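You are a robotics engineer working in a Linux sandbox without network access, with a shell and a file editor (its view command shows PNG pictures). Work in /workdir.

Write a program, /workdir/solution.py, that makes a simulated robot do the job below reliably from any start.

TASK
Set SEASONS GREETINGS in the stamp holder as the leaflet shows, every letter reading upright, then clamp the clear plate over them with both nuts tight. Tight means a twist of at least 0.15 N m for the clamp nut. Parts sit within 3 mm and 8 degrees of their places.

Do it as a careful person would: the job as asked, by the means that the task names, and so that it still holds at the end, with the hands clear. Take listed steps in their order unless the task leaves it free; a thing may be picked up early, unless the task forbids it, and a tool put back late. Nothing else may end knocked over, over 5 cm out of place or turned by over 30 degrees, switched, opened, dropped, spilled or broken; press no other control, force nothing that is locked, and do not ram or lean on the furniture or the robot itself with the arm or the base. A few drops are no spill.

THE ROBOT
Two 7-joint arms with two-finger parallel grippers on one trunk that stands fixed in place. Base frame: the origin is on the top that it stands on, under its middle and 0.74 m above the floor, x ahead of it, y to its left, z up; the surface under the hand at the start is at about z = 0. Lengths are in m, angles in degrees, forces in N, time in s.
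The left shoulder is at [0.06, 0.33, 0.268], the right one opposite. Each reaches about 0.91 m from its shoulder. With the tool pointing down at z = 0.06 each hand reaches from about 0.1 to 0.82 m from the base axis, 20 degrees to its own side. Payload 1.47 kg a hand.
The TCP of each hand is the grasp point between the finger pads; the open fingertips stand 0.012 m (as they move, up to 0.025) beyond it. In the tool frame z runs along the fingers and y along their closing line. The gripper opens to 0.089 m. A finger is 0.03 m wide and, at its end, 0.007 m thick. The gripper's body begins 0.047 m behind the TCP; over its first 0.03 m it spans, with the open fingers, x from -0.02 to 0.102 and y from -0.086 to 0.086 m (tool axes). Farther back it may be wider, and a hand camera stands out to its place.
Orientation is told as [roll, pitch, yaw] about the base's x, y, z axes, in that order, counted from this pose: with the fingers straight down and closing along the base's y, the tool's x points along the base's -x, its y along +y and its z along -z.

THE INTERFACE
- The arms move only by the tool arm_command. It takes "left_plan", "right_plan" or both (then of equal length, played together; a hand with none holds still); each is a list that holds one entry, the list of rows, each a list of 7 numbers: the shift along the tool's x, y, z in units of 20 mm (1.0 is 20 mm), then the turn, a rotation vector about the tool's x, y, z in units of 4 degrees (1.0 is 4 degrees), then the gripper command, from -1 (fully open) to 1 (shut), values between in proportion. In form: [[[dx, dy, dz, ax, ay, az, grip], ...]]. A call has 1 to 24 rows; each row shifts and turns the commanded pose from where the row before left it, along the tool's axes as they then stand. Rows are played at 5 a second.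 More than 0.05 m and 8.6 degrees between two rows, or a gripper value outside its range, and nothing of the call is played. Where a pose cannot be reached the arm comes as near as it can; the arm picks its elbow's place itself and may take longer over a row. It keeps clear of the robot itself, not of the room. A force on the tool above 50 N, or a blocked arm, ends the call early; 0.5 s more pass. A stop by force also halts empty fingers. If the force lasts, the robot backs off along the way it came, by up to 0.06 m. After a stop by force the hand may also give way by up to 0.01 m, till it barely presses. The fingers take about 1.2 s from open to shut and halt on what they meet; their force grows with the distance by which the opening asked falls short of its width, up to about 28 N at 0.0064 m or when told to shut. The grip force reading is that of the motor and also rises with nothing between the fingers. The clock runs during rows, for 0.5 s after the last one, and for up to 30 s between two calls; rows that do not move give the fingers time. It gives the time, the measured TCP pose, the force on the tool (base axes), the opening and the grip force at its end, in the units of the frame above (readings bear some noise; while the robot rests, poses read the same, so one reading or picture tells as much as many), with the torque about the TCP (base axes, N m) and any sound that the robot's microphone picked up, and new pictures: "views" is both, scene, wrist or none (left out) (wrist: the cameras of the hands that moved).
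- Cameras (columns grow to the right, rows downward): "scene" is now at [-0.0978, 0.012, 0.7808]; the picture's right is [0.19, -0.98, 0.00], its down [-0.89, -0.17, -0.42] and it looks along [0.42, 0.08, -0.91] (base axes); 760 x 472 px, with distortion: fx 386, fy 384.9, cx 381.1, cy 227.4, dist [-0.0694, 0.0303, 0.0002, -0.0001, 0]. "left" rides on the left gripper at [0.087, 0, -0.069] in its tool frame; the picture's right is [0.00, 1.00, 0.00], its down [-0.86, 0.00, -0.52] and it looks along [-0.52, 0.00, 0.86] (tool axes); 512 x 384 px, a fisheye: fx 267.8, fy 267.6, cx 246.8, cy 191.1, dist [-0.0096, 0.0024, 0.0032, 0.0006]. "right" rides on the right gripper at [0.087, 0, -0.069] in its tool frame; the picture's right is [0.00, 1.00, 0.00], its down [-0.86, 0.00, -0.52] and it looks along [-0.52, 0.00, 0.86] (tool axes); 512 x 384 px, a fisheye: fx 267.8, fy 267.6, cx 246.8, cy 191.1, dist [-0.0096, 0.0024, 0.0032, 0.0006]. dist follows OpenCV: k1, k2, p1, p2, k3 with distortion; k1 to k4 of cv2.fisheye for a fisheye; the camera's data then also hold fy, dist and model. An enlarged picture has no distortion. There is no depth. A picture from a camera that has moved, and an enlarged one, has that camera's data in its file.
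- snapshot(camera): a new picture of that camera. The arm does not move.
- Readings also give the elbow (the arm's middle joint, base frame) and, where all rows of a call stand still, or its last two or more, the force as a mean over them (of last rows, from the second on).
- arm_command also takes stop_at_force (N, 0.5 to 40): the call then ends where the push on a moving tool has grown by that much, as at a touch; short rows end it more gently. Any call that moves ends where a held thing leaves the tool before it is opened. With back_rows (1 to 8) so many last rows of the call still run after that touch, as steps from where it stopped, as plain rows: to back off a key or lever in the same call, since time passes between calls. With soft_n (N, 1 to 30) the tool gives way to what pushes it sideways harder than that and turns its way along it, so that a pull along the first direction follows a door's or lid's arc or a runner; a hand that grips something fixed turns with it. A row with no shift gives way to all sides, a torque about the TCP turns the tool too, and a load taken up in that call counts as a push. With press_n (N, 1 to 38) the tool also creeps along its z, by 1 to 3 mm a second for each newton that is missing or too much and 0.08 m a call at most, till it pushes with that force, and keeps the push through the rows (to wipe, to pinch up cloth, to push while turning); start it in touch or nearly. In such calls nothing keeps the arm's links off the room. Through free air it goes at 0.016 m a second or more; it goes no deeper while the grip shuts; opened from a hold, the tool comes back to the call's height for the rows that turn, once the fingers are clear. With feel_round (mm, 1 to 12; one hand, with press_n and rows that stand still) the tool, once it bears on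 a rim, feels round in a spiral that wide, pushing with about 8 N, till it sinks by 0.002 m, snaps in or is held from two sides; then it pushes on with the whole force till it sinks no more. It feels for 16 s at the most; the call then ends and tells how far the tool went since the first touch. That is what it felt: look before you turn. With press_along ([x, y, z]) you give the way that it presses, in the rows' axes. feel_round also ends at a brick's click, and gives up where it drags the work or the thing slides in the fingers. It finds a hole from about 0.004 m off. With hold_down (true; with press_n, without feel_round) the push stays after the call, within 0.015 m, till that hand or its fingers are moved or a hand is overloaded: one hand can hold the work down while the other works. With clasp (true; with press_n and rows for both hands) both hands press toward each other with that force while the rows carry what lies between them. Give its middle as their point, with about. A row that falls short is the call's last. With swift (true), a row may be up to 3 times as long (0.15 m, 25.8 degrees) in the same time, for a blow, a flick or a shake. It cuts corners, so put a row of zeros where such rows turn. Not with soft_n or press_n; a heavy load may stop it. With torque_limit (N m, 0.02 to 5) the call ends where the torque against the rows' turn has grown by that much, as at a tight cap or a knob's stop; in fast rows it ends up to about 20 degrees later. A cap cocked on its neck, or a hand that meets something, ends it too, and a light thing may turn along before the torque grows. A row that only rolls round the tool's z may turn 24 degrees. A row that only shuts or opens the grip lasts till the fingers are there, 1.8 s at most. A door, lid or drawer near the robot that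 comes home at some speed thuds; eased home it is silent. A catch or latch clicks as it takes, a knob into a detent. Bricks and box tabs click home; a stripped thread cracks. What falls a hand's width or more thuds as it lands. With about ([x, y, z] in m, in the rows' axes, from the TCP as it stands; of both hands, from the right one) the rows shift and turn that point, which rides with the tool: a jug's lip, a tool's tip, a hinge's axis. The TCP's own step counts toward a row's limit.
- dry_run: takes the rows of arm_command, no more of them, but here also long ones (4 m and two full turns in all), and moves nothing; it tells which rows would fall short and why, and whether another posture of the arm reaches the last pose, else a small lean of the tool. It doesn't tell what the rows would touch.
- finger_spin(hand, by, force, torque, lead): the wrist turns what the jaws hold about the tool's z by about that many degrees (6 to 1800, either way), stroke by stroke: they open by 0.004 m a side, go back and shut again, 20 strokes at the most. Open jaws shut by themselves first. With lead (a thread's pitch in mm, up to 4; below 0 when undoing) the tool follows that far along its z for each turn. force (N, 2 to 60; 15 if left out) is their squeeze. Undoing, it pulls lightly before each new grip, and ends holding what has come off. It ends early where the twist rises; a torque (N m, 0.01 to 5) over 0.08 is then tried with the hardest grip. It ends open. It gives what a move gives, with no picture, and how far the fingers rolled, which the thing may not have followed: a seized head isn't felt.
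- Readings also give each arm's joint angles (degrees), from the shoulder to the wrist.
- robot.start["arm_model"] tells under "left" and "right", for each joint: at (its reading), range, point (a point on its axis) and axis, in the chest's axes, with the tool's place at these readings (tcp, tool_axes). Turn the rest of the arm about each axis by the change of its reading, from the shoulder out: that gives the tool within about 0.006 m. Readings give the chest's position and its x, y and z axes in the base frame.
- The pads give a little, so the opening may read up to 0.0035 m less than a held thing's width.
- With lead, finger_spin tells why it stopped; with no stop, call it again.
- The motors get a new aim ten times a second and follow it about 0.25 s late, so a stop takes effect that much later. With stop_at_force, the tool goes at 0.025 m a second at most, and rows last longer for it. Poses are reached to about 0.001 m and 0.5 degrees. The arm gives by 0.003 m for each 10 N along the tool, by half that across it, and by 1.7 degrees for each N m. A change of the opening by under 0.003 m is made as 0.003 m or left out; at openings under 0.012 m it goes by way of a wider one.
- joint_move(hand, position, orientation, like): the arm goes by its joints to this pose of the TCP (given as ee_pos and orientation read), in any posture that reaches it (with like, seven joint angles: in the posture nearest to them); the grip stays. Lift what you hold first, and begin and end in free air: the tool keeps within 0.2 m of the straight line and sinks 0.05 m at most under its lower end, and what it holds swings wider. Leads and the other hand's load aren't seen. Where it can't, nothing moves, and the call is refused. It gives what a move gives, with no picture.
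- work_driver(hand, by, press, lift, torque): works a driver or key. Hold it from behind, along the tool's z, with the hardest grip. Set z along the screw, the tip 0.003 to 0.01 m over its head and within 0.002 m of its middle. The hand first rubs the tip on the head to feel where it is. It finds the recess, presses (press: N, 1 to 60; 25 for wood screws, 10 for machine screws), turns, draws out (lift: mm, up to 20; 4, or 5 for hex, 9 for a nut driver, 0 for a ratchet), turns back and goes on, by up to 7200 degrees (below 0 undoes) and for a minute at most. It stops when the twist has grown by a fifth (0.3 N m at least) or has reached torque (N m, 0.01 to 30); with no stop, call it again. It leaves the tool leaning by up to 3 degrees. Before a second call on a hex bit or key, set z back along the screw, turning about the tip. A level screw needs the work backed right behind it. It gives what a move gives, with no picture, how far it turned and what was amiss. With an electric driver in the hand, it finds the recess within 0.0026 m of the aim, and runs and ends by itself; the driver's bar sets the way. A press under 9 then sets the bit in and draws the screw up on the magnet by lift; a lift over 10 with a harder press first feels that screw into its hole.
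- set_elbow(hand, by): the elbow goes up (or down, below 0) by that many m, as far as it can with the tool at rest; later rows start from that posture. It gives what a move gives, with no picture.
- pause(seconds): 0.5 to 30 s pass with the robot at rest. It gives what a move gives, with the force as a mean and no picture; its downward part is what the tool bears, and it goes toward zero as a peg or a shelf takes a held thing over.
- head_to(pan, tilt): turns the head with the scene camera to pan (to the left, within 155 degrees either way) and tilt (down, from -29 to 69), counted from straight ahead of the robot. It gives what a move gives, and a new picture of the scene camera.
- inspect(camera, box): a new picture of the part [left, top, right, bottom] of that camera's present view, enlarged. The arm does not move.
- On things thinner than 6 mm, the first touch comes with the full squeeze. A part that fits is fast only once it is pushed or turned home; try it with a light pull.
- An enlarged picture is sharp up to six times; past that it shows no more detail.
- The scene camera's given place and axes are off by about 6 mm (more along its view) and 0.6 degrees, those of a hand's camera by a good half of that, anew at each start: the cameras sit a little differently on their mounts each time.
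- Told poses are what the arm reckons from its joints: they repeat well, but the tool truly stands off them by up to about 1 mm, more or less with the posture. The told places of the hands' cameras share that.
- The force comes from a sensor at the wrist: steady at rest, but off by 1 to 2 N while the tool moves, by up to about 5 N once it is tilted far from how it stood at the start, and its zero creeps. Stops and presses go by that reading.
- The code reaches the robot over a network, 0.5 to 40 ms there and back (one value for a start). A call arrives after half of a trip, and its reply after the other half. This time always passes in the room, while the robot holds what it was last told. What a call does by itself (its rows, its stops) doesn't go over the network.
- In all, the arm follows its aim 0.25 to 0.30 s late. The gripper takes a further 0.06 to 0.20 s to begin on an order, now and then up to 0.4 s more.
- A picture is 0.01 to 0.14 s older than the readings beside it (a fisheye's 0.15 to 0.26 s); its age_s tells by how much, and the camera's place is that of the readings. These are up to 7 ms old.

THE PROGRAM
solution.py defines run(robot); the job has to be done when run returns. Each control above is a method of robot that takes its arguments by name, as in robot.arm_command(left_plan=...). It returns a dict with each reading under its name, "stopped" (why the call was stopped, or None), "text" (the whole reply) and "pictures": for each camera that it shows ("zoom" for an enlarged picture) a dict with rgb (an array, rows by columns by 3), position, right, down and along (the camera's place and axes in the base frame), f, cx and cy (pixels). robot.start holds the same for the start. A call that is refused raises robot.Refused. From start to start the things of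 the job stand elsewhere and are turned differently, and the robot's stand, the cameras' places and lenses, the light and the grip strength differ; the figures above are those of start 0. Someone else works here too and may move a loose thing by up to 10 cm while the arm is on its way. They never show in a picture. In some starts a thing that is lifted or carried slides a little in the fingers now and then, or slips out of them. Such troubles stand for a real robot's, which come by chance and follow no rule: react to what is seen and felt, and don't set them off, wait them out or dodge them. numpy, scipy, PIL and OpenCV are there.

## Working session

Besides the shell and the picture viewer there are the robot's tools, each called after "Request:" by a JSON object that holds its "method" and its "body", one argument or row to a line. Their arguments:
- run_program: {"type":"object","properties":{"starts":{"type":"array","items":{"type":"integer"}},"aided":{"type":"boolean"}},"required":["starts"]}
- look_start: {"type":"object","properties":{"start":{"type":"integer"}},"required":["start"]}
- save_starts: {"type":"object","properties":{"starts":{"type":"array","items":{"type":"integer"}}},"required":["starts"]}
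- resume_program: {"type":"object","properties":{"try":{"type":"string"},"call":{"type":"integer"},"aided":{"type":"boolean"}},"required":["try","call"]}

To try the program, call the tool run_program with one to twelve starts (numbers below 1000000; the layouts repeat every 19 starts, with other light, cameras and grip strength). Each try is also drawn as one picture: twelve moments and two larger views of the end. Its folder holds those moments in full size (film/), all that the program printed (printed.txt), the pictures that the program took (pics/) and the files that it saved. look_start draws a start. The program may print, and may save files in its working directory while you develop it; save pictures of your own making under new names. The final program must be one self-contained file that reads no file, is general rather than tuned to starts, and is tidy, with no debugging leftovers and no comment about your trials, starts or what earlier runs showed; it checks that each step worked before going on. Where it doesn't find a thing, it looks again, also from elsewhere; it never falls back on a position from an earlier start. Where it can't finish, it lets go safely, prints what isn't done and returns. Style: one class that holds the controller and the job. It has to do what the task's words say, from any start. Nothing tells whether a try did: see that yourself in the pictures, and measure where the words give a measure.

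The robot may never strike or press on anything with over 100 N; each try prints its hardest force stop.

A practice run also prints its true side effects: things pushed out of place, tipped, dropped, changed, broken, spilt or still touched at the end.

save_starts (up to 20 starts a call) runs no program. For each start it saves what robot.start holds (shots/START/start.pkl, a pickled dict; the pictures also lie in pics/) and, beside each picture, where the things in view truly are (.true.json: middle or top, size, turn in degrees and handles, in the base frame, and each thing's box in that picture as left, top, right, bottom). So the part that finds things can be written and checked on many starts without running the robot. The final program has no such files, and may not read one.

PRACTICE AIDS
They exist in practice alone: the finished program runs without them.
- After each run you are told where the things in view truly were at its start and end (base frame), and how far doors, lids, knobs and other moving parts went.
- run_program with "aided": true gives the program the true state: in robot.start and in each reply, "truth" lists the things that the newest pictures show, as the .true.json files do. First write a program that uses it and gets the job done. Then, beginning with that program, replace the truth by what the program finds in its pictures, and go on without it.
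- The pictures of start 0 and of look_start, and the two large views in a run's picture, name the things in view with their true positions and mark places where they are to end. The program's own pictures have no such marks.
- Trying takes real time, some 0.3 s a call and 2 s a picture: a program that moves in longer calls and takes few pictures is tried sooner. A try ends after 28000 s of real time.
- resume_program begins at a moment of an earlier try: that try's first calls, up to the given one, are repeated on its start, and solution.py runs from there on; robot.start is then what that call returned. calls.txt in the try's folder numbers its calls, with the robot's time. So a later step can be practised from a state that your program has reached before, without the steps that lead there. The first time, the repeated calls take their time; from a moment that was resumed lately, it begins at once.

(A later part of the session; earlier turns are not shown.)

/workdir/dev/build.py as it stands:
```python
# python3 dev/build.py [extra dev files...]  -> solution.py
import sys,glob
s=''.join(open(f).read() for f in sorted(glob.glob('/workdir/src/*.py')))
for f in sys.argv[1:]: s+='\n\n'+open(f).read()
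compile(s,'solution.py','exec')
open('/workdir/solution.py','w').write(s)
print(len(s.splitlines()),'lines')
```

```bash
cd /workdir && sed -n 200,400p src/d_search.py && cat src/e_arm.py
```

```text
    size = pixel_size(view, point_at(view, np.array(view.image.shape[1::-1]) / 2, height))
    grey = cv2.GaussianBlur(view.image.mean(axis=2), (0, 0), 0.7)
    ground = cv2.morphologyEx(grey, cv2.MORPH_CLOSE, np.ones((round(2 / size) * 2 + 1,) * 2))
    found = []
    for pixels in patches(grey < 0.55 * ground, 10 / size ** 2):
        if 6 < np.ptp(pixels, axis=0).max() * size < 17:
            face = frame(point_at(view, (pixels.min(axis=0) + pixels.max(axis=0)) / 2, height))
            letter, pose, score = read_letter(view, face, LETTERS_ANY_WAY, 4)
            if score > 0.82 and in_picture(view, project(view, face[:3, 3]), 9 / size):
                pose, support = fit_shape(view, LETTER_SHAPES[letter], pose, (1, 0.7), (2, 2, 0.1, 0.1, 0.1, 4))
                found.append((support, new_part("peg", pose, letter)))
    return found


def find_nut(view, point):
    """A nut in any posture near a point, and its support."""
    flat = best_of(locate(view, NUT_SHAPE, [frame(point, (turn, 0, 0))], 10, (4, 4, 3, 1, 1, 1), "nut")
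                   for turn in (0, 180))
    tilted = locate(view, NUT_SHAPE, [placed(turn, point) for turn in leanings(10, 180)], 10,
                    (4, 4, 3, 15, 15, 15), "nut", count=14)
    return clearly_better(flat, tilted, 0.1)


def find_nuts(view):
    """Nuts show as patches of brass or, where the light glances off them, as larger pale ones."""
    brass, found = coloured_like("nut", view.image), []
    for mask, least in ((brass, 120), (brass | coloured_like("glare", view.image), 300)):
        for pixels in patches(mask, 150):
            middle = point_on_floor(view, pixels.mean(axis=0))
            if least < len(pixels) * pixel_size(view, middle) ** 2 < 900 and in_picture(view, pixels, 1).all():
                pose, support = find_nut(view, middle)
                found.append((support, new_part("nut", pose)))
    return found


def fit_plate(view, pose, sigmas, **prior):
    """The plate at a pose, and its support.  The handle shows best, so it counts twice."""
    pose, whole = fit_shape(view, PLATE_SHAPE, pose, REACHES, sigmas, **prior)
    _, handle = fit_shape(view, HANDLE_SHAPE, pose, REACHES[2:], (0.8,) * 6)
    return pose, (whole + handle) / 2


def find_plate(view, guess):
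    """The plate near a pose, level or propped up, and its support."""
    top, fits = frame((0, 0, 20)), []
    for _ in range(2):
        level = levelled(guess @ top)
        for pitch in (0, -4, 4, -8, 8):
            poses = [raised(level @ frame(turn=(pitch, 0, yaw)) @ frame(turn=(0, roll, 0)) @ inverse(top), lift)
                     for roll in range(-30, 31, 6) for yaw in (0, -2, 2) for lift in (0, -4, 4, -8, 8, 12)]
            fits += [fit_plate(view, pose, (4, 4, 3, 4, 4, 4))
                     for pose in search(view, PLATE_SHAPE, poses, 12, "plate", count=2)]
        guess, support = best_of(fits)
    return guess, support


def find_plates(view):
    fits = [find_plate(view, raised(guess, 12)) for guess in brown_bars(view, 30, 110)]
    return [(support, new_part("plate", pose)) for pose, support in fits]


def wooden_corners(view):
    """Where wood-coloured things in front of the trunk have corners, each with its strength."""
    middle = point_at(view, np.array(view.image.shape[1::-1]) / 2 - 0.5, 15)
    half = np.array(view.image.shape[1::-1]) * pixel_size(view, middle) / 2
    small = resampled(view, middle, 1.0, half.astype(int))
    wood = cv2.morphologyEx(coloured_like("peg", small.image).astype(np.uint8), cv2.MORPH_OPEN, np.ones((6, 6)))
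    near_wood = cv2.dilate(wood, np.ones((3, 3)))
    lines = np.array([cv2.GaussianBlur(layer * near_wood, (0, 0), 8) for layer in edge_evidence(small.image)])
    strength = np.minimum(lines, np.roll(lines, 4, axis=0)).max(axis=0)
    peaks = np.argwhere((strength >= cv2.dilate(strength, np.ones((25, 25)))) & (strength > 0.03))
    found = [(strength[row, column], point_on_floor(small, np.array([column, row]))) for row, column in peaks
             if in_picture(small, np.array([column, row]), 14)]
    return [(strength, point) for strength, point in found if point[0] > 50 and shows(view, point[None])[0]]


def find_fallen_peg(view, point):
    """A peg in any posture near a point, and its support."""
    middle = frame((0, 0, 9))
    poses = [pose @ middle for turn in leanings(12, 180)
             for pose in turned_about(placed(turn, point), range(0, 90, 18))]
    return locate(view, PEG_SHAPE, poses, 20, (4, 4, 3, 15, 15, 15), "peg", count=12)


def find_again(view, part):
    """The pose that a close view shows for a known part, and its support."""
    if part.kind == "plate":
        return find_plate(view, part.pose)
    if part.kind == "nut":
        pose, support = find_nut(view, middle_of(part))
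        fit = min(turned_about(pose, range(0, 360, 3)), key=lambda turned: angle(turned, part.pose)), support
    else:
        shape = shape_of(part)
        fit = best_of([fit_shape(view, shape, part.pose, REACHES, (1, 1, 1, 2, 2, 2)),
                       locate(view, shape, turned_about(part.pose, (0, -8, 8)), 12, (4, 4, 3, 6, 6, 6), "peg")])
        if fit[1] < 0.65:
            fit = clearly_better(fit, find_fallen_peg(view, middle_of(part)), 0.04)
    if fit[1] < 0.7:
        centre = fit[0][:3, 3]
        depths = [placed(fit[0], along_sight(view, centre, centre[2] + lift)) for lift in (-18, -9, 9, 18, 27)]
        fit = clearly_better(fit, best_of(fit_shape(view, KINDS[part.kind].shape, pose, REACHES, (4, 4, 3, 8, 8, 8))
                                          for pose in depths), 0.08)
    return fit


def find_held(view, part, expected, tool, in_holder):
    """The pose of a part that may have slid or tipped between the fingers, and its support."""
    def tipped(turn, slide=0):
        return placed(frame(turn=turn * tool[:3, 1]) @ expected, expected[:3, 3] + slide * tool[:3, 2])

    shape, poses = shape_of(part), [tipped(turn) for turn in range(-30, 31, 6)]
    prior, firm = {"anchor": expected, "axes": tool}, (0.4, 0.5, 0.5, 0.6, 2, 0.6)
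    fit = fit_shape(view, shape, expected, (1.5, 1, 0.7, 0.5), firm, **prior)
    if fit[1] < 0.7 or distance(fit[0], expected) > 1.2:
        for sigmas in ((0.5, 0.5, 5, 0.6, 3, 0.6), (4, 0.5, 5, 0.6, 15, 0.6)):
            fit = clearly_better(fit, locate(view, shape, poses, 10, sigmas, part.kind, **prior), 0.04)
    if fit[1] < 0.55 and not in_holder:
        poses = [placed(frame(turn=turn * tool[:3, 2]) @ pose, pose[:3, 3])
                 for pose in poses for turn in range(-20, 21, 10)]
        fit = clearly_better(fit, locate(view, shape, poses, 10, (4, 2, 5, 8, 15, 12), part.kind, **prior), 0.1)
    if part.kind == "plate":
        # Its two ends are seen from very different sides, so no shift across the picture stands for a slide.
        slid = best_of(fit_plate(view, tipped(turn, slide), (2, 0.5, 2, 0.6, 2, 0.6), axes=tool)
                       for slide in range(0, 13, 2) for turn in range(-12, 13, 2))
        fit = clearly_better(fit_plate(view, fit[0], firm, axes=tool), slid, 0.08)
    return fit


def rested(view, part, most):
    """A part's pose, moved along the line of sight by no more than that till it rests on something."""
    pose, centre = part.pose, part.pose[:3, 3]
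    if tilt(pose) < 8:
        for seat in moved(view.jig, KINDS[part.kind].seats):
            point = along_sight(view, centre, seat[2])
            if np.linalg.norm(point - seat) < 5 and abs(seat[2] - centre[2]) < most:
                return placed(pose, point)
    lowest = corners_of(solids_of(part))[..., 2].min()
    for level in (MAT_TOP, 0, RACK_TOP, HOLDER_TOP):
        point = along_sight(view, centre, centre[2] - lowest + level)
        if abs(floor_under(view.jig, point) - level) < 0.5 and abs(level - lowest) < most:
            return placed(pose, point)
    return pose


# ---------------------------------------------------------------------------------- kinematics

def arm_geometry(model, reading):
    """An arm's joints and tool in the base frame, at the joint readings that its model is told for."""
    chest = from_axes(reading["chest position"], reading["chest axes"])
    tool = from_axes(model["tcp"], model["tool_axes"])
    return SimpleNamespace(points=moved(chest, np.multiply(model["point"], 1000)),
                           axes=unit(np.array(model["axis"]) @ chest[:3, :3].T), tool=chest @ tool,
                           at=np.array(model["at"]), limits=np.array(model["range"]).T)


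def forward(arm, angles):
    """For each row of joint angles: the tool's pose, and a point on and the axis of every joint."""
    motion = np.tile(np.eye(4), (len(angles), 1, 1))
    points, axes = [], []
    for point, axis, turns in zip(arm.points, arm.axes, np.radians(angles - arm.at).T):
        points.append(motion[:, :3, :3] @ point + motion[:, :3, 3])
        axes.append(motion[:, :3, :3] @ axis)
        step = np.tile(np.eye(4), (len(angles), 1, 1))
        step[:, :3, :3] = Rotation.from_rotvec(turns[:, None] * axis).as_matrix()
        step[:, :3, 3] = point - step[:, :3, :3] @ point
        motion = motion @ step
    return motion @ arm.tool, np.stack(points, axis=1), np.stack(axes, axis=1)


def solve(arm, poses):
    """Joint angles with the elbow straight up for each pose, and how far they are from the limits."""
    out = poses[:, :3, 3] - 250 * poses[:, :3, 2] - arm.points[0]
    bearing = np.degrees(np.arctan2(out[:, 1], out[:, 0]))
    yaw = np.degrees(np.arctan2(-poses[:, 0, 1], poses[:, 1, 1]))
    sense = np.sign(arm.axes[0, 2])
    angles = np.tile([0.0, -10, 0, 125, 0, 60, 0], (len(poses), 1))
    angles[:, 0], angles[:, 6] = sense * bearing, sense * (bearing - yaw) - 180
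    free = [0, 1, 3, 4, 5, 6]
    for _ in range(30):
        tools, points, axes = forward(arm, angles)
        turn = np.radians(rotation_vector(poses @ inverse(tools)))
        error = np.hstack([(poses - tools)[:, :3, 3] / 300, turn])
        miss = np.linalg.norm(error, axis=1)
        if miss.max() < 1e-3:
            break
        sway = np.concatenate([np.cross(axes, tools[:, None, :3, 3] - points) / 300, axes], axis=2)[:, free]
        step = np.degrees(np.linalg.solve(sway @ sway.transpose(0, 2, 1) + 1e-3 * np.eye(6),
                                          sway @ error[..., None])[..., 0])
        angles[:, free] += step * 20 / np.maximum(np.abs(step).max(axis=1, keepdims=True), 20)
    angles[:, 6] = (angles[:, 6] + 180) % 360 - 180
    slack = np.minimum(angles - arm.limits[0], arm.limits[1] - angles).min(axis=1)
    slack = np.minimum.reduce([slack, angles[:, 3] - 35, angles[:, 5] - 12, 110 - np.abs(angles[:, 4])])
    return angles, np.where(miss < 5e-3, slack, -100)


def arm_solids(arm, angles, carried):
    """For each row of joint angles: boxes round the elbow, forearm and wrist, and those the tool carries."""
    tools, points, axes = forward(arm, angles)
    elbow, wrist, outward = points[:, 3], points[:, 5], axes[:, 3] * np.sign(arm.points[0, 1])
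    forearm = axes[:, 4] * np.sum((elbow - wrist) * axes[:, 4], axis=1, keepdims=True)
    middles = np.stack([points[:, 2], elbow - 30 * outward, elbow + 70 * outward,
                        wrist + 0.67 * forearm, wrist + 0.33 * forearm, wrist, points[:, 6]], axis=1)
    cubes = np.array([np.diag([half, half, half, 1.0]) for half in (55, 55, 70, 62, 58, 55, 48)])
    return np.concatenate([placed(np.tile(cubes, (len(angles), 1, 1, 1)), middles),
                           tools[:, None] @ carried], axis=1)


def arm_room(arm, angles, carried, obstacles, most):
    """For each row of joint angles: how much room the arm's links have, and how much its tool."""
    solids = arm_solids(arm, angles, carried)
    return np.array([clearance(solids[:, :-len(carried)], obstacles, most),
                     clearance(solids[:, -len(carried):], np.vstack([obstacles, SHOULDER_SOLIDS]), most)])


def path_is_free(arm, stops, carried, obstacles, margin):
    """Does the arm keep that distance, or what it has at either end, while its joints turn from stop to stop?"""
    path = np.vstack([np.linspace(start, end, 2 + int(np.abs(end - start).max() / 1.5))
                      for start, end in zip(stops, stops[1:])])
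    return all(room.min() >= min(room[0], room[-1]) - 2 for room in arm_room(arm, path, carried, obstacles, margin))


def routes(start, end, haven):
    """Lists of poses that lead from start to end, the shortest first."""
    yield [end]
    for height in (30, 70, 150):
        yield [raised(between(start, end, 0.5), height), end]
        yield [raised(start, height), raised(end, height), end]
    for height, shift in itertools.product((0, 60), ((0, 0), (-60, 0), (60, 0), (0, 70), (0, -70))):
        aside = frame((*shift, height))
        yield [aside @ start, aside @ end, end]
        yield [aside @ start, haven, aside @ end, end]
    yield [haven, end]
    for shift in ((100, 0, -60), (180, 0, -100), (180, 60, -100)):
        yield [frame(shift) @ haven, end]


def grip_merit(tools, widths, obstacles):
    """How good these tool poses are to grip or let go at: upright and with room to spare is best."""
    room = np.full(len(tools), -1.0)
    for width in np.unique(widths):
        chosen = (widths == width) & (tilt(tools) > 110)
        room[chosen] = clearance(tools[chosen, None] @ gripper_solids(width, PLAY), obstacles, 4)
    lean = 180 - tilt(tools)
    return np.where(room > 1.2, 0.12 * room - 0.03 * np.sqrt(lean) - 0.012 * np.maximum(lean - 45, 0), -np.inf)


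def skewed(part, turn):
    """A part's grips, turned about the plumb line through its middle: the pads then meet its edges."""
    kind = KINDS[part.kind]
    middle = frame(np.mean(kind.marks, axis=0))
    poses = middle @ frame(turn=turn * part.pose[2, :3]) @ inverse(middle) @ kind.grips.poses
    return changed(kind.grips, poses=poses, widths=kind.grips.widths + abs(turn) / 8)


def promising_pairs(table, merit, goals, floors, count=9000):
    """Pairs of a grip and a goal that would do on a bare mat: the best of each family of grips in turn."""
    on_mat = np.array([raised(goal, MAT_TOP - floor) for goal, floor in zip(goals, floors)])
    _, firsts, attitudes = np.unique(on_mat[:, 2].round(2) + 0.0, axis=0, return_index=True, return_inverse=True)
    grips, tried = map(np.ravel, np.meshgrid(np.flatnonzero(np.isfinite(merit)), np.arange(len(firsts))))
    merit = merit[grips] + grip_merit(on_mat[firsts[tried]] @ table.poses[grips], table.widths[grips],
                                      boxes((-999, 999, -999, 999, -50, MAT_TOP)))
    families = table.families[grips]
    order = np.lexsort((-merit, families))
    order = order[np.isfinite(merit[order])]
    rank = np.arange(len(order)) - np.searchsorted(families[order], families[order])
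    order = order[np.lexsort((-merit[order], rank))][:count * len(firsts) // len(goals)]
    pairs, chosen = np.nonzero(tried[order, None] == attitudes.ravel())
    return grips[order[pairs]], goals[chosen]


def other_hand(hand):
    return HANDS[1 - HANDS.index(hand)]
```

```bash
cd /workdir && cat src/f_robot.py src/g_survey.py
```

```text
# ------------------------------------------------------------------------------------- the job

ATTEMPTS = 20


class Mishap(Exception):
    """A step did not work out."""


class NoWay(Mishap):
    """A hand can't get to a pose."""


class StampJob:
    """Drives the robot and does the job."""

    def __init__(self, robot):
        self.robot = robot
        self.reading = dict(robot.start)
        self.lenses = robot.start["pictures"]
        self.arms = {hand: arm_geometry(robot.start["arm_model"][hand], robot.start) for hand in HANDS}
        self.aims = {hand: self.tool(hand) for hand in HANDS}
        self.openings = {hand: self.width(hand) for hand in HANDS}
        self.mounts = dict.fromkeys(self.lenses, np.eye(4))
        self.jig = self.leaflet = None
        self.parts = []
        self.held = None
        self.prepared = self.clamped = self.stalled = False
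        self.failed_grips = []
        self.doubted_points = []
        self.lying_spots = []

    # ---- readings

    def call(self, control, **arguments):
        try:
            reply = getattr(self.robot, control)(**arguments)
        except self.robot.Refused as refusal:
            raise Mishap(f"{control} was refused: {refusal}") from None
        self.reading.update(reply)
        return reply

    def tool(self, hand):
        pose = frame(np.multiply(self.reading[hand + "_ee_pos"], 1000))
        pose[:3, :3] = Rotation.from_euler("xyz", self.reading[hand + "_orientation"], degrees=True).as_matrix()
        return pose @ TOOL_DOWN

    def joints(self, hand):
        return np.array(self.reading[hand + "_joint angles"])

    def width(self, hand):
        return 1000 * self.reading[hand + "_gripper_width"]

    # ---- what is in the way

    def furniture(self):
        if self.leaflet is None:
            return np.vstack([TRUNK_SOLIDS, UNSEEN_ROOM])
        return np.vstack([TRUNK_SOLIDS, self.jig @ JIG_SOLIDS, self.jig @ ROOM_SOLIDS,
                          self.leaflet @ LEAFLET_SOLIDS])

    def obstacles(self, apart_from=None):
        return np.vstack([self.furniture()] + [solids_of(part) for part in self.parts if part is not apart_from])

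    def carried(self, hand):
        """The gripper and what it holds, in the tool's frame."""
        solids = gripper_solids(self.width(hand))
        if self.held is not None and self.held.hand == hand:
            solids = np.vstack([solids, inverse(self.held.grip) @ KINDS[self.held.part.kind].solids])
        return solids

    # ---- moves

    def play(self, hand, rows, **options):
        """Play rows of shifts and turns; tells whether they ran to their end."""
        grip = float(np.clip(1 - 2 * self.openings[hand] / WIDEST, -1, 1))
        rows = [[*(np.asarray(row, float) / (20, 20, 20, 4, 4, 4)).tolist(), grip] for row in rows]
        return all(not self.call("arm_command", **{hand + "_plan": [rows[start:start + 24]]}, **options)["stopped"]
                   for start in range(0, len(rows), 24))

    def glide(self, hand, target, step=15, **options):
        """Go straight to a pose and come to rest; tells whether the hand got there."""
        way = inverse(placed(self.tool(hand), self.aims[hand][:3, 3])) @ target
        count = max(1, math.ceil(np.linalg.norm(way[:3, 3]) / step), math.ceil(angle(way, np.eye(4)) / 5))
        turn = rotation_vector(way) / count
        rows = [np.r_[way[:3, 3] @ frame(turn=done * turn)[:3, :3] / count, turn] for done in range(count)]
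        free = self.play(hand, rows + [STILL], **options)
        self.aims[hand] = target if free and distance(self.tool(hand), target) < 1.5 else self.tool(hand)
        return free and distance(self.tool(hand), target) < 4 and angle(self.tool(hand), target) < 4

    def rise(self, hand, height):
        """Go straight up, as far as the trunk leaves room."""
        tool, steps = self.tool(hand), np.arange(0, height + 1, 5)
        room = clearance(np.array([raised(tool, step) @ self.carried(hand) for step in steps]), BODY_SOLIDS, 15)
        self.glide(hand, raised(tool, steps[np.logical_and.accumulate(room > room[0] - 2)][-1]))

    def spin(self, hand, by, **options):
        """Turn the nut between the fingers down its stud; gives how far they rolled till the twist rose."""
        reply = self.call("finger_spin", hand=hand, by=float(by), force=15, lead=PITCH, **options)
        self.aims[hand], self.openings[hand] = self.tool(hand), self.width(hand)
        if reply["stopped"] and not any(word in reply["stopped"] for word in ("twist", "too hard")):
            raise Mishap(f"a nut could not be turned: {reply['stopped']}")
        return reply["fingers rolled"]

    def set_fingers(self, hand, opening):
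        self.openings[hand] = opening
        self.play(hand, [STILL])

    def swing(self, hand, pose, like):
        """Go to a pose by the joints; tells whether the robot took the order."""
        orientation = Rotation.from_matrix((pose @ TOOL_DOWN)[:3, :3]).as_euler("xyz", degrees=True)
        try:
            stopped = self.call("joint_move", hand=hand, position=(pose[:3, 3] / 1000).tolist(),
                                orientation=orientation.tolist(), like=like.tolist())["stopped"]
        except Mishap:
            return False
        self.aims[hand] = self.tool(hand) if stopped else pose
        if stopped:
            raise Mishap(f"the {hand} hand was stopped on its way")
        return True

    def travel(self, hand, target):
        """Go to a pose on the first of several routes that is free."""
        arm, other = self.arms[hand], other_hand(hand)
        obstacles = np.vstack([self.obstacles(self.held and self.held.part),
                               arm_solids(self.arms[other], self.joints(other)[None], self.carried(other))[0]])
        refusals = 0
        for margin, route in itertools.product((32, 14, 8), routes(self.tool(hand), target, PARKED[hand])):
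            angles, slack = solve(arm, np.array(route))
            stops = [self.joints(hand), *angles]
            if slack.min() > 0 and path_is_free(arm, stops, self.carried(hand), obstacles, margin):
                if all(self.swing(hand, pose, like) for pose, like in zip(route, angles)):
                    return
                refusals += 1
                if refusals == 5:
                    break
        raise NoWay(f"the {hand} hand has no free way")

    def park(self, hand):
        if distance(self.tool(hand), PARKED[hand]) > 10 or angle(self.tool(hand), PARKED[hand]) > 10:
            self.travel(hand, PARKED[hand])

    def reach(self, hand, target, descent=0):
        """Park the other hand and bring this one to rest at a pose, at last straight down by the descent."""
        self.park(other_hand(hand))
        if distance(self.tool(hand), target) > 10 or angle(self.tool(hand), target) > 10:
            self.travel(hand, raised(target, descent))
        if not self.glide(hand, target):
            raise Mishap(f"the {hand} hand was stopped on its way")

    # ---- pictures

    def look(self, camera, points, half, apart_from=None):
        """An enlarged view that shows this much to each side of a point, or of several."""
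        lens = self.lenses[camera]
        pose = (self.tool(camera) @ HAND_CAMERA if camera in HANDS else camera_pose(lens)) @ self.mounts[camera]
        sides = np.array([(1, 0, 0), (-1, 0, 0), (0, 1, 0), (0, -1, 0)]) * (1, 1 if camera in HANDS else 0.62, 0)
        local = (moved(inverse(pose), points).reshape(-1, 1, 3) + half * sides).reshape(-1, 3)
        off_axis = np.hypot(local[:, 0], local[:, 1]) + 1e-9
        spread = np.arctan2(off_axis, local[:, 2]) / off_axis if camera in HANDS else 1 / local[:, 2]
        pixels = local[:, :2] * spread[:, None] * lens["f"] + (lens["cx"], lens["cy"])
        size = np.array(lens["rgb"].shape[1::-1])
        box = np.r_[np.clip(pixels.min(axis=0), 0, size - 30), np.clip(pixels.max(axis=0), 30, size)]
        picture = self.call("inspect", camera=camera, box=np.round(box).astype(int).tolist())["pictures"]["zoom"]
        blockers = [NO_SOLIDS]
        if camera in HANDS:
            blockers += [self.tool(camera) @ grown(gripper_solids(self.width(camera))[:4], 0.3)]
        if self.prepared:
            blockers += [grown(self.jig @ FLOORS[1:], -3), grown(self.leaflet @ LEAFLET_SOLIDS, -3)]
            blockers += [solids_of(part) for part in self.parts if part.kind == "peg" and part is not apart_from]
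        return SimpleNamespace(image=picture["rgb"].astype(np.float32), pose=pose, jig=self.jig,
                               f=picture["f"], centre=np.array([picture["cx"], picture["cy"]]),
                               blockers=np.vstack(blockers))

    # ---- getting to know the table

    def prepare(self):
        """Find the holder and the leaflet, and use the holder to calibrate the cameras."""
        for hand in HANDS:
            self.unfold(hand)
        for pan, down in ((0, 62), (15, 55), (-15, 55), (0, 69)):
            self.lenses = {**self.lenses, **self.call("head_to", pan=pan, tilt=down)["pictures"]}
            wide = self.look("scene", np.array([370, 0, 0]), 400)
            seen = find_holder(wide, brown_bars(wide, HOLDER_TOP, 248))
            if seen is not None:
                break
        else:
            raise Mishap("the holder is not in sight")
        self.jig = levelled(placed(seen, along_sight(wide, seen[:3, 3], 0)))
        self.note_leaflet(wide)
        self.mounts = dict.fromkeys(self.lenses, np.eye(4))
        self.jig = self.calibrate_hand("left")
        second = self.calibrate_hand("right")
        if distance(self.jig, second) > 3:
            raise Mishap("the hands' cameras do not agree on where the holder is")
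        self.jig = between(self.jig, second, 0.5)
        self.park_both()
        view = self.look("scene", moved(self.jig, (0, 0, HOLDER_TOP)), 190)
        seen = find_holder(view, [self.jig])
        if seen is None:
            raise Mishap("the head camera has lost the holder")
        mount, _ = calibrate([view], HOLDER_SHAPE, [seen], self.jig, (5, 5, 8, 0.6, 0.6, 0.6), (0.01,) * 6)
        self.mounts["scene"] = self.mounts["scene"] @ mount
        self.note_leaflet(self.look("scene", np.array([370, 0, 0]), 400))
        self.prepared = True

    def unfold(self, hand):
        """Park a hand from any posture; from a cramped one, the robot's own care for its body has to do."""
        try:
            self.park(hand)
        except NoWay:
            if not self.swing(hand, PARKED[hand], solve(self.arms[hand], PARKED[hand][None])[0][0]):
                raise

    def park_both(self):
        for hand in sorted(HANDS, key=lambda hand: self.tool(hand)[2, 3]):
            self.park(hand)

    def note_leaflet(self, view):
        self.leaflet = find_leaflet(view, self.jig)
        if self.leaflet is None:
            raise Mishap("the leaflet is not in sight")

    def calibrate_hand(self, hand):
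        """Find how a hand's camera sits on it; gives the jig's pose as that hand sees it."""
        self.set_fingers(hand, 16 + PLAY)
        views, seen = [], []
        for yaw, shift in itertools.product((90, -90), (-70, 20)):
            self.reach(hand, self.jig @ frame((0, 0, 170), (0, 0, yaw)) @ TOOL_DOWN @ frame((shift, 0, 0)))
            views.append(self.look(hand, moved(self.jig, (0, 0, HOLDER_TOP)), 125))
            seen.append(find_holder(views[-1], [self.jig]))
        if any(pose is None for pose in seen):
            raise Mishap(f"the {hand} camera does not show the holder")
        mount, jig = calibrate(views, HOLDER_SHAPE, seen, self.jig, (5, 5, 5, 0.6, 0.6, 0.6),
                               (20, 20, 0.01, 0.01, 0.01, 3))
        self.mounts[hand] = self.mounts[hand] @ mount
        return jig

    def missing(self, kind):
        return sum(place.kind == kind for place in PLACES) - sum(part.kind == kind for part in self.parts)

    def occupant(self, place):
        """The part that sits in a place the right way, or None; a nut may be anywhere on its stud."""
        goal = self.jig @ place.pose
        turns = (0, 180) if place.letter == "S" else right_turns(place)
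        shift, turn = KINDS[place.kind].leeway
        for part in self.parts:
            if ((part.kind, part.letter) == (place.kind, place.letter) and distance(part.pose, goal) < shift
                    and min(angle(part.pose, pose) for pose in turned_about(goal, turns)) < turn):
                return part
        return None

    def note(self, view, part):
        """Add a part that a view shows, unless it is known already."""
        if part.kind != "plate":
            part.pose = rested(view, part, 60)
        rivals = [other for other in self.parts if other.kind == part.kind]
        if self.missing(part.kind) and all(distance(part.pose, other.pose) > 11 for other in rivals):
            self.parts.append(part)

    def doubt(self, pose):
        return 0.1 * sum(np.linalg.norm(pose[:2, 3] - point[:2]) < 20 for point in self.doubted_points)

    def note_parts(self, views):
        """Add the parts that these views show clearly; gives the likely ones that they show less well."""
        found = [(support - self.doubt(part.pose), view, part) for view in views
                 for finder in (find_standing_pegs, find_nuts, find_plates) for support, part in finder(view)]
        for support, view, part in sorted(found, key=lambda entry: -entry[0]):
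            if support > 0.5:
                self.note(view, part)
        tried, corners = [], None
        while self.missing("peg") and len(tried) < 30:
            if corners is None:
                known = [part.pose @ opaque_solids(part.kind) for part in self.parts]
                known = grown(np.vstack(known + [self.jig @ RAILS, self.jig @ CORNER_STOPS]), 1)
                corners = sorted(((strength, index, point, rest) for index, rest in
                                  enumerate(without(view, known) for view in views)
                                  for strength, point in wooden_corners(rest)), key=lambda entry: entry[0])
            if not corners:
                break
            _, index, point, rest = corners.pop()
            if not any(index == other and np.linalg.norm(point - spot) < 8 for other, spot in tried):
                tried.append((index, point))
                pose, support = find_fallen_peg(rest, point)
                found.append((support - self.doubt(pose), rest, new_part("peg", pose)))
                if found[-1][0] > 0.8:
                    self.note(*found[-1][1:])
                    corners = None
        return found

    def batches_of_views(self):
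        """Views of the mat, of the table round it and, if the job has stalled, into the head's blind spots."""
        rows, columns = (130, 315, 500), (-320, 0, 320)
        for xs, ys in ((rows, columns), ((0, 680), columns), (rows, (-570, 600))):
            yield [self.look("scene", np.array([x, y, MAT_TOP]), 190) for x in xs for y in ys]
        for hand, side in zip(HANDS, (1, -1)) if self.stalled else ():
            views = []
            for x, y, yaw in ((230, 60, 180), (290, 230, 180), (300, 380, 180), (420, 270, 0), (420, 90, 0)):
                tool = frame((x, side * y, 210), (0, 0, yaw + side * 20)) @ TOOL_DOWN
                try:
                    self.reach(hand, tool)
                except Mishap:
                    continue
                views.append(self.look(hand, moved(tool, (-60, 0, 190)), 130))
            yield views

    def survey(self):
        """Find the loose parts, looking farther afield while some are missing."""
        self.parts = [part for part in self.parts if part.fixed]
        self.park_both()
        found = []
        for views in self.batches_of_views():
            found += self.note_parts(views)
            if not any(map(self.missing, KINDS)):
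                break
        if all(map(self.occupant, LETTER_PLACES)):
            # The head camera can't tell the plate from the holder under it: a hand has to look there.
            on_holder = raised(self.jig @ PLATE_PLACE.pose, 5)
            found.append((0.45 - self.doubt(on_holder), None, new_part("plate", on_holder)))
        for support, view, part in sorted(found, key=lambda entry: -entry[0]):
            if support > 0.6 or (self.stalled and support + self.doubt(part.pose) > 0.35):
                self.note(view, part)
        self.stalled = True
```

```bash
cd /workdir && cat src/h_plan.py src/i_handle.py src/j_job.py
```

```text
    # ---- planning

    def free_spots(self, part, shunned):
        """Some roomy spots on the mat and the racks, well apart from one another and from the shunned boxes."""
        obstacles = self.obstacles(part)
        tops = corners_of(obstacles)[..., 2].max(axis=1)
        chosen = []
        for points, count in ((MAT_SPOTS, 8), (RACK_SPOTS, 4)):
            spots = np.array([self.jig @ frame(point) for point in points])
            standing = (spots @ boxes((-8, 8, -8, 8, 0, 35)))[:, None]
            room = clearance(standing, obstacles[tops > spots[0, 2, 3] + 1], 32)
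            nearest = np.min([np.linalg.norm(spots[:, :2, 3] - arm.points[0, :2], axis=1)
                              for arm in self.arms.values()], axis=0)
            merit = room - 0.01 * distance(spots, part.pose) - 0.3 * np.maximum(280 - nearest, 0)
            merit[(room < 14) | (clearance(standing, shunned, 60) < 60)] = -np.inf
            for _ in range(count):
                if np.isfinite(merit.max()):
                    chosen.append(spots[np.argmax(merit)])
                    merit[distance(spots, chosen[-1]) < 65] = -np.inf
        return chosen

    def plan(self, part, goals, table):
        """The best hand, grip and goal to take a part to one of some poses, or None."""
        if not goals:
            return None
        obstacles, goals = self.obstacles(part), np.array(goals)
        picks = part.pose @ table.poses
        merit = table.holds + grip_merit(picks, table.widths, obstacles)
        merit += 0.2 * np.any([angle(picks, self.tool(hand)) < 12 for hand in HANDS], axis=0)
        grips, goals = promising_pairs(table, merit, goals, floor_under(self.jig, goals[:, :3, 3]))
        puts = goals @ table.poses[grips]
        merit = merit[grips] + grip_merit(puts, table.widths[grips], obstacles)
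        best, found = -np.inf, None
        order = np.argsort(-merit)[:np.isfinite(merit).sum()]
        for start in range(0, len(order), 250):
            batch = order[start:start + 250]
            for hand in HANDS:
                total = merit[batch] + self.arm_merit(hand, picks[grips[batch]], puts[batch], obstacles)
                if total.max() > best:
                    best, index = total.max(), batch[np.argmax(total)]
                    found = SimpleNamespace(part=part, hand=hand, grip=table.poses[grips[index]],
                                            width=table.widths[grips[index]], goal=goals[index], place=None)
            if found is not None:
                break
        return found

    def arm_merit(self, hand, picks, puts, obstacles):
        """How well an arm gets to these pairs of tool poses."""
        arm, other = self.arms[hand], self.arms[other_hand(hand)]
        parked = arm_solids(other, solve(other, PARKED[other_hand(hand)][None])[0], gripper_solids(40))[0]
        back = frame((0, 0, -STANDOFF))
        angles, slack = solve(arm, np.vstack([picks @ back, picks, raised(puts, 60), puts]))
        room = arm_room(arm, angles, gripper_solids(0)[-3:], np.vstack([obstacles, parked]), 5).min(axis=0)
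        ease = clearance(arm_solids(arm, angles, NO_SOLIDS)[:, 3:], BODY_SOLIDS, 25)
        slack, room, ease = (values.reshape(4, -1).min(axis=0) for values in (slack, room, ease))
        stops = [np.tile(self.joints(hand), (len(picks), 1)), *angles.reshape(4, -1, 7)]
        turns = np.abs(np.diff(stops, axis=0)).max(axis=2)
        ends = np.array([picks, puts])
        stretch = np.maximum(np.linalg.norm(ends[..., :2, 3] - arm.points[0, :2], axis=-1) - 500, 0).sum(axis=0)
        failures = sum(((distance(ends, pose) < 25) & (angle(ends, pose) < 20)).any(axis=0)
                       for name, pose in self.failed_grips if name == hand)
        merit = (0.005 * np.minimum(slack, 25) + 0.008 * ease - 0.0005 * turns.sum(axis=0) - 0.002 * stretch
                 - 0.3 * failures)
        possible = (slack > 5) & (room > 3) & (turns[1] < 40) & (turns[3] < 40) & (failures < 2)
        return np.where(possible, merit, -np.inf)

    def plan_aside(self, part, shunned=NO_SOLIDS):
        """A plan that sets a part down on a free spot, upright if it can be done.

        Else a nut is let go at a slant from which it settles flat, or the part is laid down another way.
        """
        kind = KINDS[part.kind]
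        if part.kind == "plate":
            rails = self.jig @ frame(PLATE_REST)
            free = clearance(raised(rails, 3) @ kind.solids[None], self.obstacles(part), 2)[0] > 1
            return self.plan(part, turned_about(rails, (0, 180)) if free else [], kind.grips)
        spots = [pose for spot in self.free_spots(part, shunned) for pose in turned_about(spot, range(0, 360, 30))]
        if not spots:
            return None
        plan = self.plan(part, [raised(spot, kind.foot) for spot in spots], kind.grips)
        if plan is None and part.kind == "nut":
            slanting = [pose for spot in spots[:48]
                        for pose in turned_about(spot @ frame((0, 0, 11), (0, 30, 0)), kind.turns)]
            plan = self.plan(part, slanting, kind.grips)
        for skew, lying in itertools.product((0, 12, -12, 20, -20), kind.lying):
            plan = plan or self.plan(part, self.lying_goals(part, spots, lying), skewed(part, skew))
        return plan

    def lying_goals(self, part, spots, lying):
        """New ways to lay a part on its side, where a slanting hand has most room to take it and stand it up."""
        kind, obstacles = KINDS[part.kind], self.obstacles(part)
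        spots = [spot for spot in spots if all(distance(spot, used) > 30 for used in self.lying_spots)] or spots
        slanting = [frame(tip, (0, lean, 0)) @ frame((0, 0, FINGERTIP), (0, 0, turn)) @ TOOL_DOWN
                    for turn in (0, 180) for tip, lean in (((9, 0, 16), 40), ((-2, 0, 14), 53))]
        tools = np.array([spot @ tool for spot in spots for tool in slanting])
        merit = grip_merit(tools, np.full(len(tools), kind.fine_grips.widths[0]), obstacles)
        merit += np.max([self.arm_merit(hand, tools, tools, obstacles) for hand in HANDS], axis=0)
        merit = np.maximum(merit, -3).reshape(-1, 2, 2).sum(axis=2).max(axis=1)
        best = np.argsort(-merit)[:min(np.sum(merit > merit.max() - 1), 40)]
        return [pose for index in best for pose in turned_about(spots[index] @ lying, kind.turns)]

    def fitting(self, place):
        """The loose parts that fit a place or may fit it, the easiest first."""
        parts = [part for part in self.parts
                 if not part.fixed and part.kind == place.kind and part.letter in (place.letter, None)]
        return sorted(parts, key=lambda part: (part.letter is None, tilt(part.pose) > 8,
                                               min(distance(part.pose, self.tool(hand)) for hand in HANDS)))

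    def plan_for(self, place):
        """The next move that brings a fitting part nearer to a place."""
        goals = turned_about(self.jig @ place.pose, right_turns(place))
        loose, fitting = [part for part in self.parts if not part.fixed], self.fitting(place)
        needed = goals[0] @ KINDS[place.kind].solids
        for part in loose:
            if part.kind != "plate" and clearance(solids_of(part)[None], needed, 2)[0] < 2:
                return self.plan_aside(part, needed)
        for part in fitting:
            plan = self.plan(part, goals, KINDS[part.kind].fine_grips)
            if plan is not None:
                plan.place = place
            if plan := plan or self.plan_aside(part):
                return plan
        for part in fitting:
            needed = solids_of(part)
            if part.kind == "plate":
                needed = np.vstack([needed, self.jig @ frame(PLATE_REST) @ PLATE_SOLIDS])
            rooms = clearance(np.array([solids_of(other)[:2] for other in loose]), needed, 45)
            for room, other in sorted(zip(rooms, loose), key=lambda entry: entry[0]):
                if other is not part and room < 45 and (plan := self.plan_aside(other, needed)):
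                    return plan
        return None

    # ---- handling parts

    @contextlib.contextmanager
    def trying(self, hand, pose):
        """Note a tool pose as one that has failed, unless the enclosed steps succeed."""
        self.failed_grips.append((hand, pose))
        yield
        self.failed_grips.pop()

    def measure(self, hand, part):
        """Look at a part from close by and correct what is known of it."""
        view = self.look(hand, moved(part.pose, KINDS[part.kind].marks), 40, part)
        pose, support = find_again(view, part)
        if support < 0.5:
            self.doubted_points.append(middle_of(part))
            raise Mishap(f"a {part.kind} is not where it was seen")
        square = None if part.kind == "plate" else squared(pose, 7)
        part.pose = pose if square is None else square
        if part.kind == "peg":
            letter, pose, score = read_letter(view, part.pose @ frame((0, 0, 8)), LETTERS_SQUARE, 4)
            if tilt(part.pose) > 8:
                part.letter = None
            elif score > 0.8:
                part.letter, part.pose = letter, pose
        if square is not None:
            part.pose = rested(view, part, 6 if tilt(square) > 8 else 2.5)
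            part.pose, _ = fit_shape(view, shape_of(part), part.pose, REACHES[2:], (1, 1, 0.4, 0.1, 0.1, 3))

    def examine(self, part):
        """Measure a part from wherever a hand gets a good view of it."""
        middle, obstacles = part.pose[:3, 3], self.obstacles(part)
        tools = np.array([frame(middle, (0, 0, yaw)) @ frame(turn=(0, lean, 0)) @ TOOL_DOWN @ frame((0, 0, -90))
                          for yaw in range(0, 360, 30) for lean in (-20, 0, 20)])
        blind = [hidden(middle[None], eye, grown(obstacles, -1))[0] for eye in (tools @ HAND_CAMERA)[:, :3, 3]]
        merit = np.where(blind, -np.inf, grip_merit(tools, np.full(len(tools), 36), obstacles))
        merit = np.array([merit + self.arm_merit(hand, tools, tools, obstacles) for hand in HANDS])
        if not np.isfinite(merit.max()):
            self.doubted_points.append(middle)
            raise Mishap(f"no hand gets a view of a {part.kind}")
        side, index = np.unravel_index(np.argmax(merit), merit.shape)
        with self.trying(HANDS[side], tools[index]):
            self.set_fingers(HANDS[side], 36)
            self.reach(HANDS[side], tools[index])
            self.measure(HANDS[side], part)

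    def open_for(self, plan):
        if abs(self.openings[plan.hand] - plan.width - PLAY) > 1:
            self.set_fingers(plan.hand, plan.width + PLAY)

    def approach(self, plan):
        """Bring the open fingers round a part."""
        hand, target = plan.hand, plan.part.pose @ plan.grip
        self.open_for(plan)
        if not (self.glide(hand, target @ frame((0, 0, -22)))
                and self.glide(hand, target, step=4, stop_at_force=5)):
            raise Mishap(f"the fingers met something on their way to a {plan.part.kind}")

    def pick(self, plan):
        hand, part = plan.hand, plan.part
        with self.trying(hand, part.pose @ plan.grip):
            self.approach(plan)
            self.held = SimpleNamespace(hand=hand, part=part, grip=inverse(part.pose) @ self.tool(hand),
                                        width=plan.width, origin=self.tool(hand))
            self.set_fingers(hand, 0)
            self.check_hold()
        self.rise(hand, 70)
        self.check_hold()

    def holds(self):
        return self.held is not None and -4.5 < self.width(self.held.hand) - self.held.width < 2

    def check_hold(self):
        if not self.holds():
            raise Mishap(f"the {self.held.part.kind} is not between the fingers")

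    def height_over(self, goal):
        """How high the held part is over a pose."""
        return (self.tool(self.held.hand) @ inverse(self.held.grip) - goal)[2, 3]

    def holder_shape(self):
        """The holder's edges with those of the letters that are set."""
        heads = [square_edges(*place.pose[:2, 3], 7.6, 7.6, PEG_SEAT + 7.9, 4) for place in LETTER_PLACES
                 if self.occupant(place) is not None]
        studs = [side_edges((0, y, PLATE_SEAT + 1), 3, STUD_TOP - PLATE_SEAT - 2, 1) for y in STUDS]
        return np.vstack([HOLDER_SHAPE[0], *heads, *studs]), ()

    def sight_held(self, goal, in_holder):
        """Measure how the held part sits in the fingers; gives the goal as the same picture shows it."""
        hand, part = self.held.hand, self.held.part
        kind, tool = KINDS[part.kind], self.tool(hand)
        expected = tool @ inverse(self.held.grip)
        view = self.look(hand, np.vstack([moved(expected, kind.marks), moved(goal, kind.marks)]), 40, part)
        pose, support = find_held(view, part, expected, tool, in_holder)
        if support < 0.35:
            raise Mishap(f"the {part.kind} can't be made out in the fingers")
        self.held.grip = inverse(pose) @ tool
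        if not in_holder:
            return goal
        view.blockers = np.vstack([view.blockers, grown(pose @ opaque_solids(part.kind), 0.5)])
        jig, support = fit_shape(view, self.holder_shape(), self.jig, REACHES, (2, 2, 0.6, 0.05, 0.05, 0.3))
        if support < 0.1:
            raise Mishap("the holder can't be made out")
        return jig @ inverse(self.jig) @ goal

    def line_up(self, plan):
        """Bring the held part close over its goal; gives the goal as the hand sees it."""
        hand, part = plan.hand, plan.part
        entry = KINDS[part.kind].entry if plan.place else 0
        aside = frame(self.jig[:3, :3] @ KINDS[part.kind].lookout)
        for _ in range(3):
            self.reach(hand, aside @ raised(plan.goal, entry + 20) @ self.held.grip, 30)
            self.check_hold()
            before = self.held.grip
            goal = self.sight_held(plan.goal, plan.place is not None)
            if distance(before, self.held.grip) < 2.5 and angle(before, self.held.grip) < 4:
                break
        if part.kind == "plate":
            self.glide(hand, raised(goal, entry + 20) @ self.held.grip)
        if not self.glide(hand, raised(goal, entry + 4) @ self.held.grip, step=5, stop_at_force=5) and plan.place:
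            raise Mishap(f"the {part.kind} met something over its place")
        return goal

    def put(self, plan):
        hand, part = plan.hand, plan.part
        with self.trying(hand, plan.goal @ plan.grip):
            goal = self.line_up(plan)
            if plan.place:
                self.insert(goal)
            else:
                self.glide(hand, raised(goal, -1.5) @ self.held.grip, step=2, stop_at_force=4)
            if plan.place and part.kind == "nut":
                self.run_down(goal)
        self.let_go(hand, plan.width)
        part.pose, self.stalled = goal, False
        if tilt(goal) > 60:
            self.lying_spots.append(goal)
        self.measure(hand, part)

    def insert(self, goal):
        """Lower the held part into its place, and feel for the way in if a rim stops it."""
        hand, kind = self.held.hand, KINDS[self.held.part.kind]
        self.glide(hand, raised(goal, -1.5) @ self.held.grip, step=2, stop_at_force=kind.push)
        if self.height_over(goal) > kind.caught:
            self.play(hand, [STILL] * 3, press_n=10, feel_round=3)
            self.aims[hand] = self.tool(hand)
        self.check_hold()
        if self.height_over(goal) > kind.caught:
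            raise Mishap(f"the {self.held.part.kind} does not go in")

    def run_down(self, goal):
        """Screw the held nut down its stud till it nearly bears on the plate."""
        hand, left = self.held.hand, (self.height_over(goal) - 0.8) * 360 / PITCH
        self.held = None
        for by in (left / 2, left / 2):
            if self.spin(hand, by) < by - 20:
                break

    def let_go(self, hand, width):
        self.held = None
        self.set_fingers(hand, width + PLAY)
        self.glide(hand, self.tool(hand) @ frame((0, 0, -STANDOFF)))

    def stand_over(self, plan):
        """Bring the open hand to where it sees the part that it is to take."""
        self.open_for(plan)
        self.reach(plan.hand, plan.part.pose @ plan.grip @ frame((0, 0, -STANDOFF)))

    # ---- the steps of the job

    def fix(self, place):
        """Note a place as filled.  It tells its part's pose better than a picture does."""
        part = self.occupant(place)
        poses = turned_about(self.jig @ place.pose, (180, *right_turns(place)))
        part.pose, part.fixed = min(poses, key=lambda pose: angle(pose, part.pose)), True

    def fill(self, place):
        """Bring a fitting part into a place, by as many moves as it takes."""
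        measured = []
        for _ in range(16):
            if self.occupant(place) is not None:
                self.fix(place)
                return
            plan = self.plan_for(place)
            if plan is None:
                unseen = [part for part in self.fitting(place) if not any(part is other for other in measured)]
                if not unseen:
                    break
                self.examine(unseen[0])
                measured.append(unseen[0])
                continue
            looks = sum(part is plan.part for part in measured)
            tool, lookout = self.tool(plan.hand), plan.part.pose @ plan.grip @ frame((0, 0, -STANDOFF))
            if not (looks and distance(tool, lookout) < 20 and angle(tool, lookout) < 20):
                with contextlib.suppress(NoWay), self.trying(plan.hand, plan.part.pose @ plan.grip):
                    self.stand_over(plan)
                    if looks < 3:
                        self.measure(plan.hand, plan.part)
                    measured.append(plan.part)
                continue
            measured.clear()
            self.pick(plan)
            self.put(plan)
        self.failed_grips.clear()
        raise Mishap(f"no {place.letter or place.kind} could be brought to its place")

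    def check_letters(self):
        """Read all letters in the holder once more, from close by where the head camera leaves a doubt."""
        self.park_both()
        view = self.look("scene", moved(self.jig, (0, 0, PEG_SEAT)), 130)
        for place in LETTER_PLACES:
            part = self.occupant(place)
            letter, pose, score = read_letter(view, raised(part.pose, 8), LETTERS_SQUARE, 8)
            if letter == part.letter and score > 0.75 and (letter in "INOS" or angle(pose, part.pose) < 45):
                continue
            part.fixed = False
            self.examine(part)
            if self.occupant(place) is None:
                raise Mishap(f"the {place.letter} is no longer in its place")
            self.fix(place)

    def tighten(self, place):
        """Try a nut with the test twist, then turn it on; tells whether it was tight already."""
        nut = self.occupant(place)
        plan = self.plan(nut, [nut.pose], KINDS["nut"].fine_grips)
        if plan is None:
            self.failed_grips.clear()
            raise Mishap("a nut can't be reached")
        with self.trying(plan.hand, nut.pose @ plan.grip):
            self.stand_over(plan)
            nut.fixed = False
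            self.measure(plan.hand, nut)
            if self.occupant(place) is None:
                raise Mishap("a nut is not on its stud")
            nut.pose, nut.fixed = levelled(nut.pose), True
            self.approach(plan)
        self.set_fingers(plan.hand, 0)
        self.play(plan.hand, [(0, 0, 0, 0, 0, 3)] * 8, torque_limit=TEST_TWIST)
        was_tight = "torque" in (self.reading["stopped"] or "") and nut.pose[2, 3] < NUT_SEAT + 2.5
        self.spin(plan.hand, 180 + np.clip(nut.pose[2, 3] - NUT_SEAT - 1, 0, 4) * 360 / PITCH, torque=FULL_TWIST)
        self.let_go(plan.hand, plan.width)
        return was_tight

    def clamp(self):
        """Tighten the nuts by turns, so that the plate stays level, till both are found tight."""
        before = False
        for place in NUT_PLACES * 7:
            was_tight = self.tighten(place)
            if before and was_tight:
                self.clamped = True
                return
            before = was_tight
        raise Mishap("the nuts do not get tight")

    def work(self):
        """Do whatever is left of the job."""
        if not self.prepared:
            self.prepare()
        self.survey()
        if self.occupant(PLATE_PLACE) is None:
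            for place in LETTER_PLACES:
                self.fill(place)
            self.check_letters()
        for place in (PLATE_PLACE, *NUT_PLACES):
            self.fill(place)
        if not self.clamped:
            self.clamp()
        self.park_both()

    def put_back(self):
        """Lower the held part to where it was taken from or, with no way there, straight down."""
        hand, origin = self.held.hand, self.held.origin
        try:
            if distance(self.tool(hand), origin) > 10:
                self.rise(hand, 40)
                self.reach(hand, raised(origin, 25), 30)
        except Mishap:
            origin = raised(self.tool(hand), -self.tool(hand)[2, 3])
        self.glide(hand, origin, step=2, stop_at_force=4)

    def recover(self):
        """Put back what is held and draw the fingers out of the work."""
        with contextlib.suppress(Mishap):
            if self.holds():
                self.put_back()
        with contextlib.suppress(Mishap):
            if self.held is not None:
                self.let_go(self.held.hand, self.held.width)
            for hand in HANDS:
                if self.tool(hand)[2, 3] < 110:
                    self.glide(hand, self.tool(hand) @ frame((0, 0, -STANDOFF)))

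    def undone(self):
        steps = [f"set the {place.letter or place.kind}" for place in PLACES
                 if not self.prepared or self.occupant(place) is None]
        return steps if self.clamped else steps + ["tighten the nuts"]

    def run(self):
        for _ in range(ATTEMPTS):
            try:
                self.work()
                print("The letters are set and the plate is clamped.")
                return
            except (Mishap, ValueError, cv2.error) as mishap:
                print("Trouble:", mishap)
                self.recover()
        print("Not done:", ", ".join(self.undone()) or "draw the hands back")


def run(robot):
    StampJob(robot).run()
```

```bash
cd /workdir && python3 dev/build.py && python3 - <<'E'
import ast,re,collections
src=open('solution.py').read()
t=ast.parse(src)
names=collections.Counter(re.findall(r'[A-Za-z_][A-Za-z_0-9]*',src))
# top-level names and methods used only once
for n in ast.walk(t):
    if isinstance(n,(ast.FunctionDef,ast.ClassDef)) and names[n.name]<2: print('unused def',n.name)
for n in t.body:
    if isinstance(n,ast.Assign):
        for x in ast.walk(n):
            if isinstance(x,ast.Name) and isinstance(x.ctx,ast.Store) and names[x.id]<2: print('unused const',x.id)
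    if isinstance(n,(ast.Import,ast.ImportFrom)):
        for a in n.names:
            if names[a.asname or a.name]<2: print('unused import',a.name)
for f in ast.walk(t):
    if isinstance(f,ast.FunctionDef):
        st={x.id for x in ast.walk(f) if isinstance(x,ast.Name) and isinstance(x.ctx,ast.Store)}|{a.arg for a in f.args.args}
        ld={x.id for x in ast.walk(f) if isinstance(x,ast.Name) and isinstance(x.ctx,ast.Load)}
        u=st-ld-{'_','self'}
        if u: print('unused local',f.name,u)
attrs=collections.Counter((x.attr,type(x.ctx).__name__) for x in ast.walk(t) if isinstance(x,ast.Attribute))
for (a,c) in attrs:
    if c=='Store' and (a,'Load') not in attrs: print('attr never read',a)
E
grep -nE "open\(|pickle|truth|print\(|start [0-9]|trial|earlier|debug|TODO|time\." solution.py; grep -n "#" solution.py | wc -l
```

```text
1879 lines
unused def __init__
1870:                print("The letters are set and the plate is clamped.")
1873:                print("Trouble:", mishap)
1875:        print("Not done:", ", ".join(self.undone()) or "draw the hands back")
57
```

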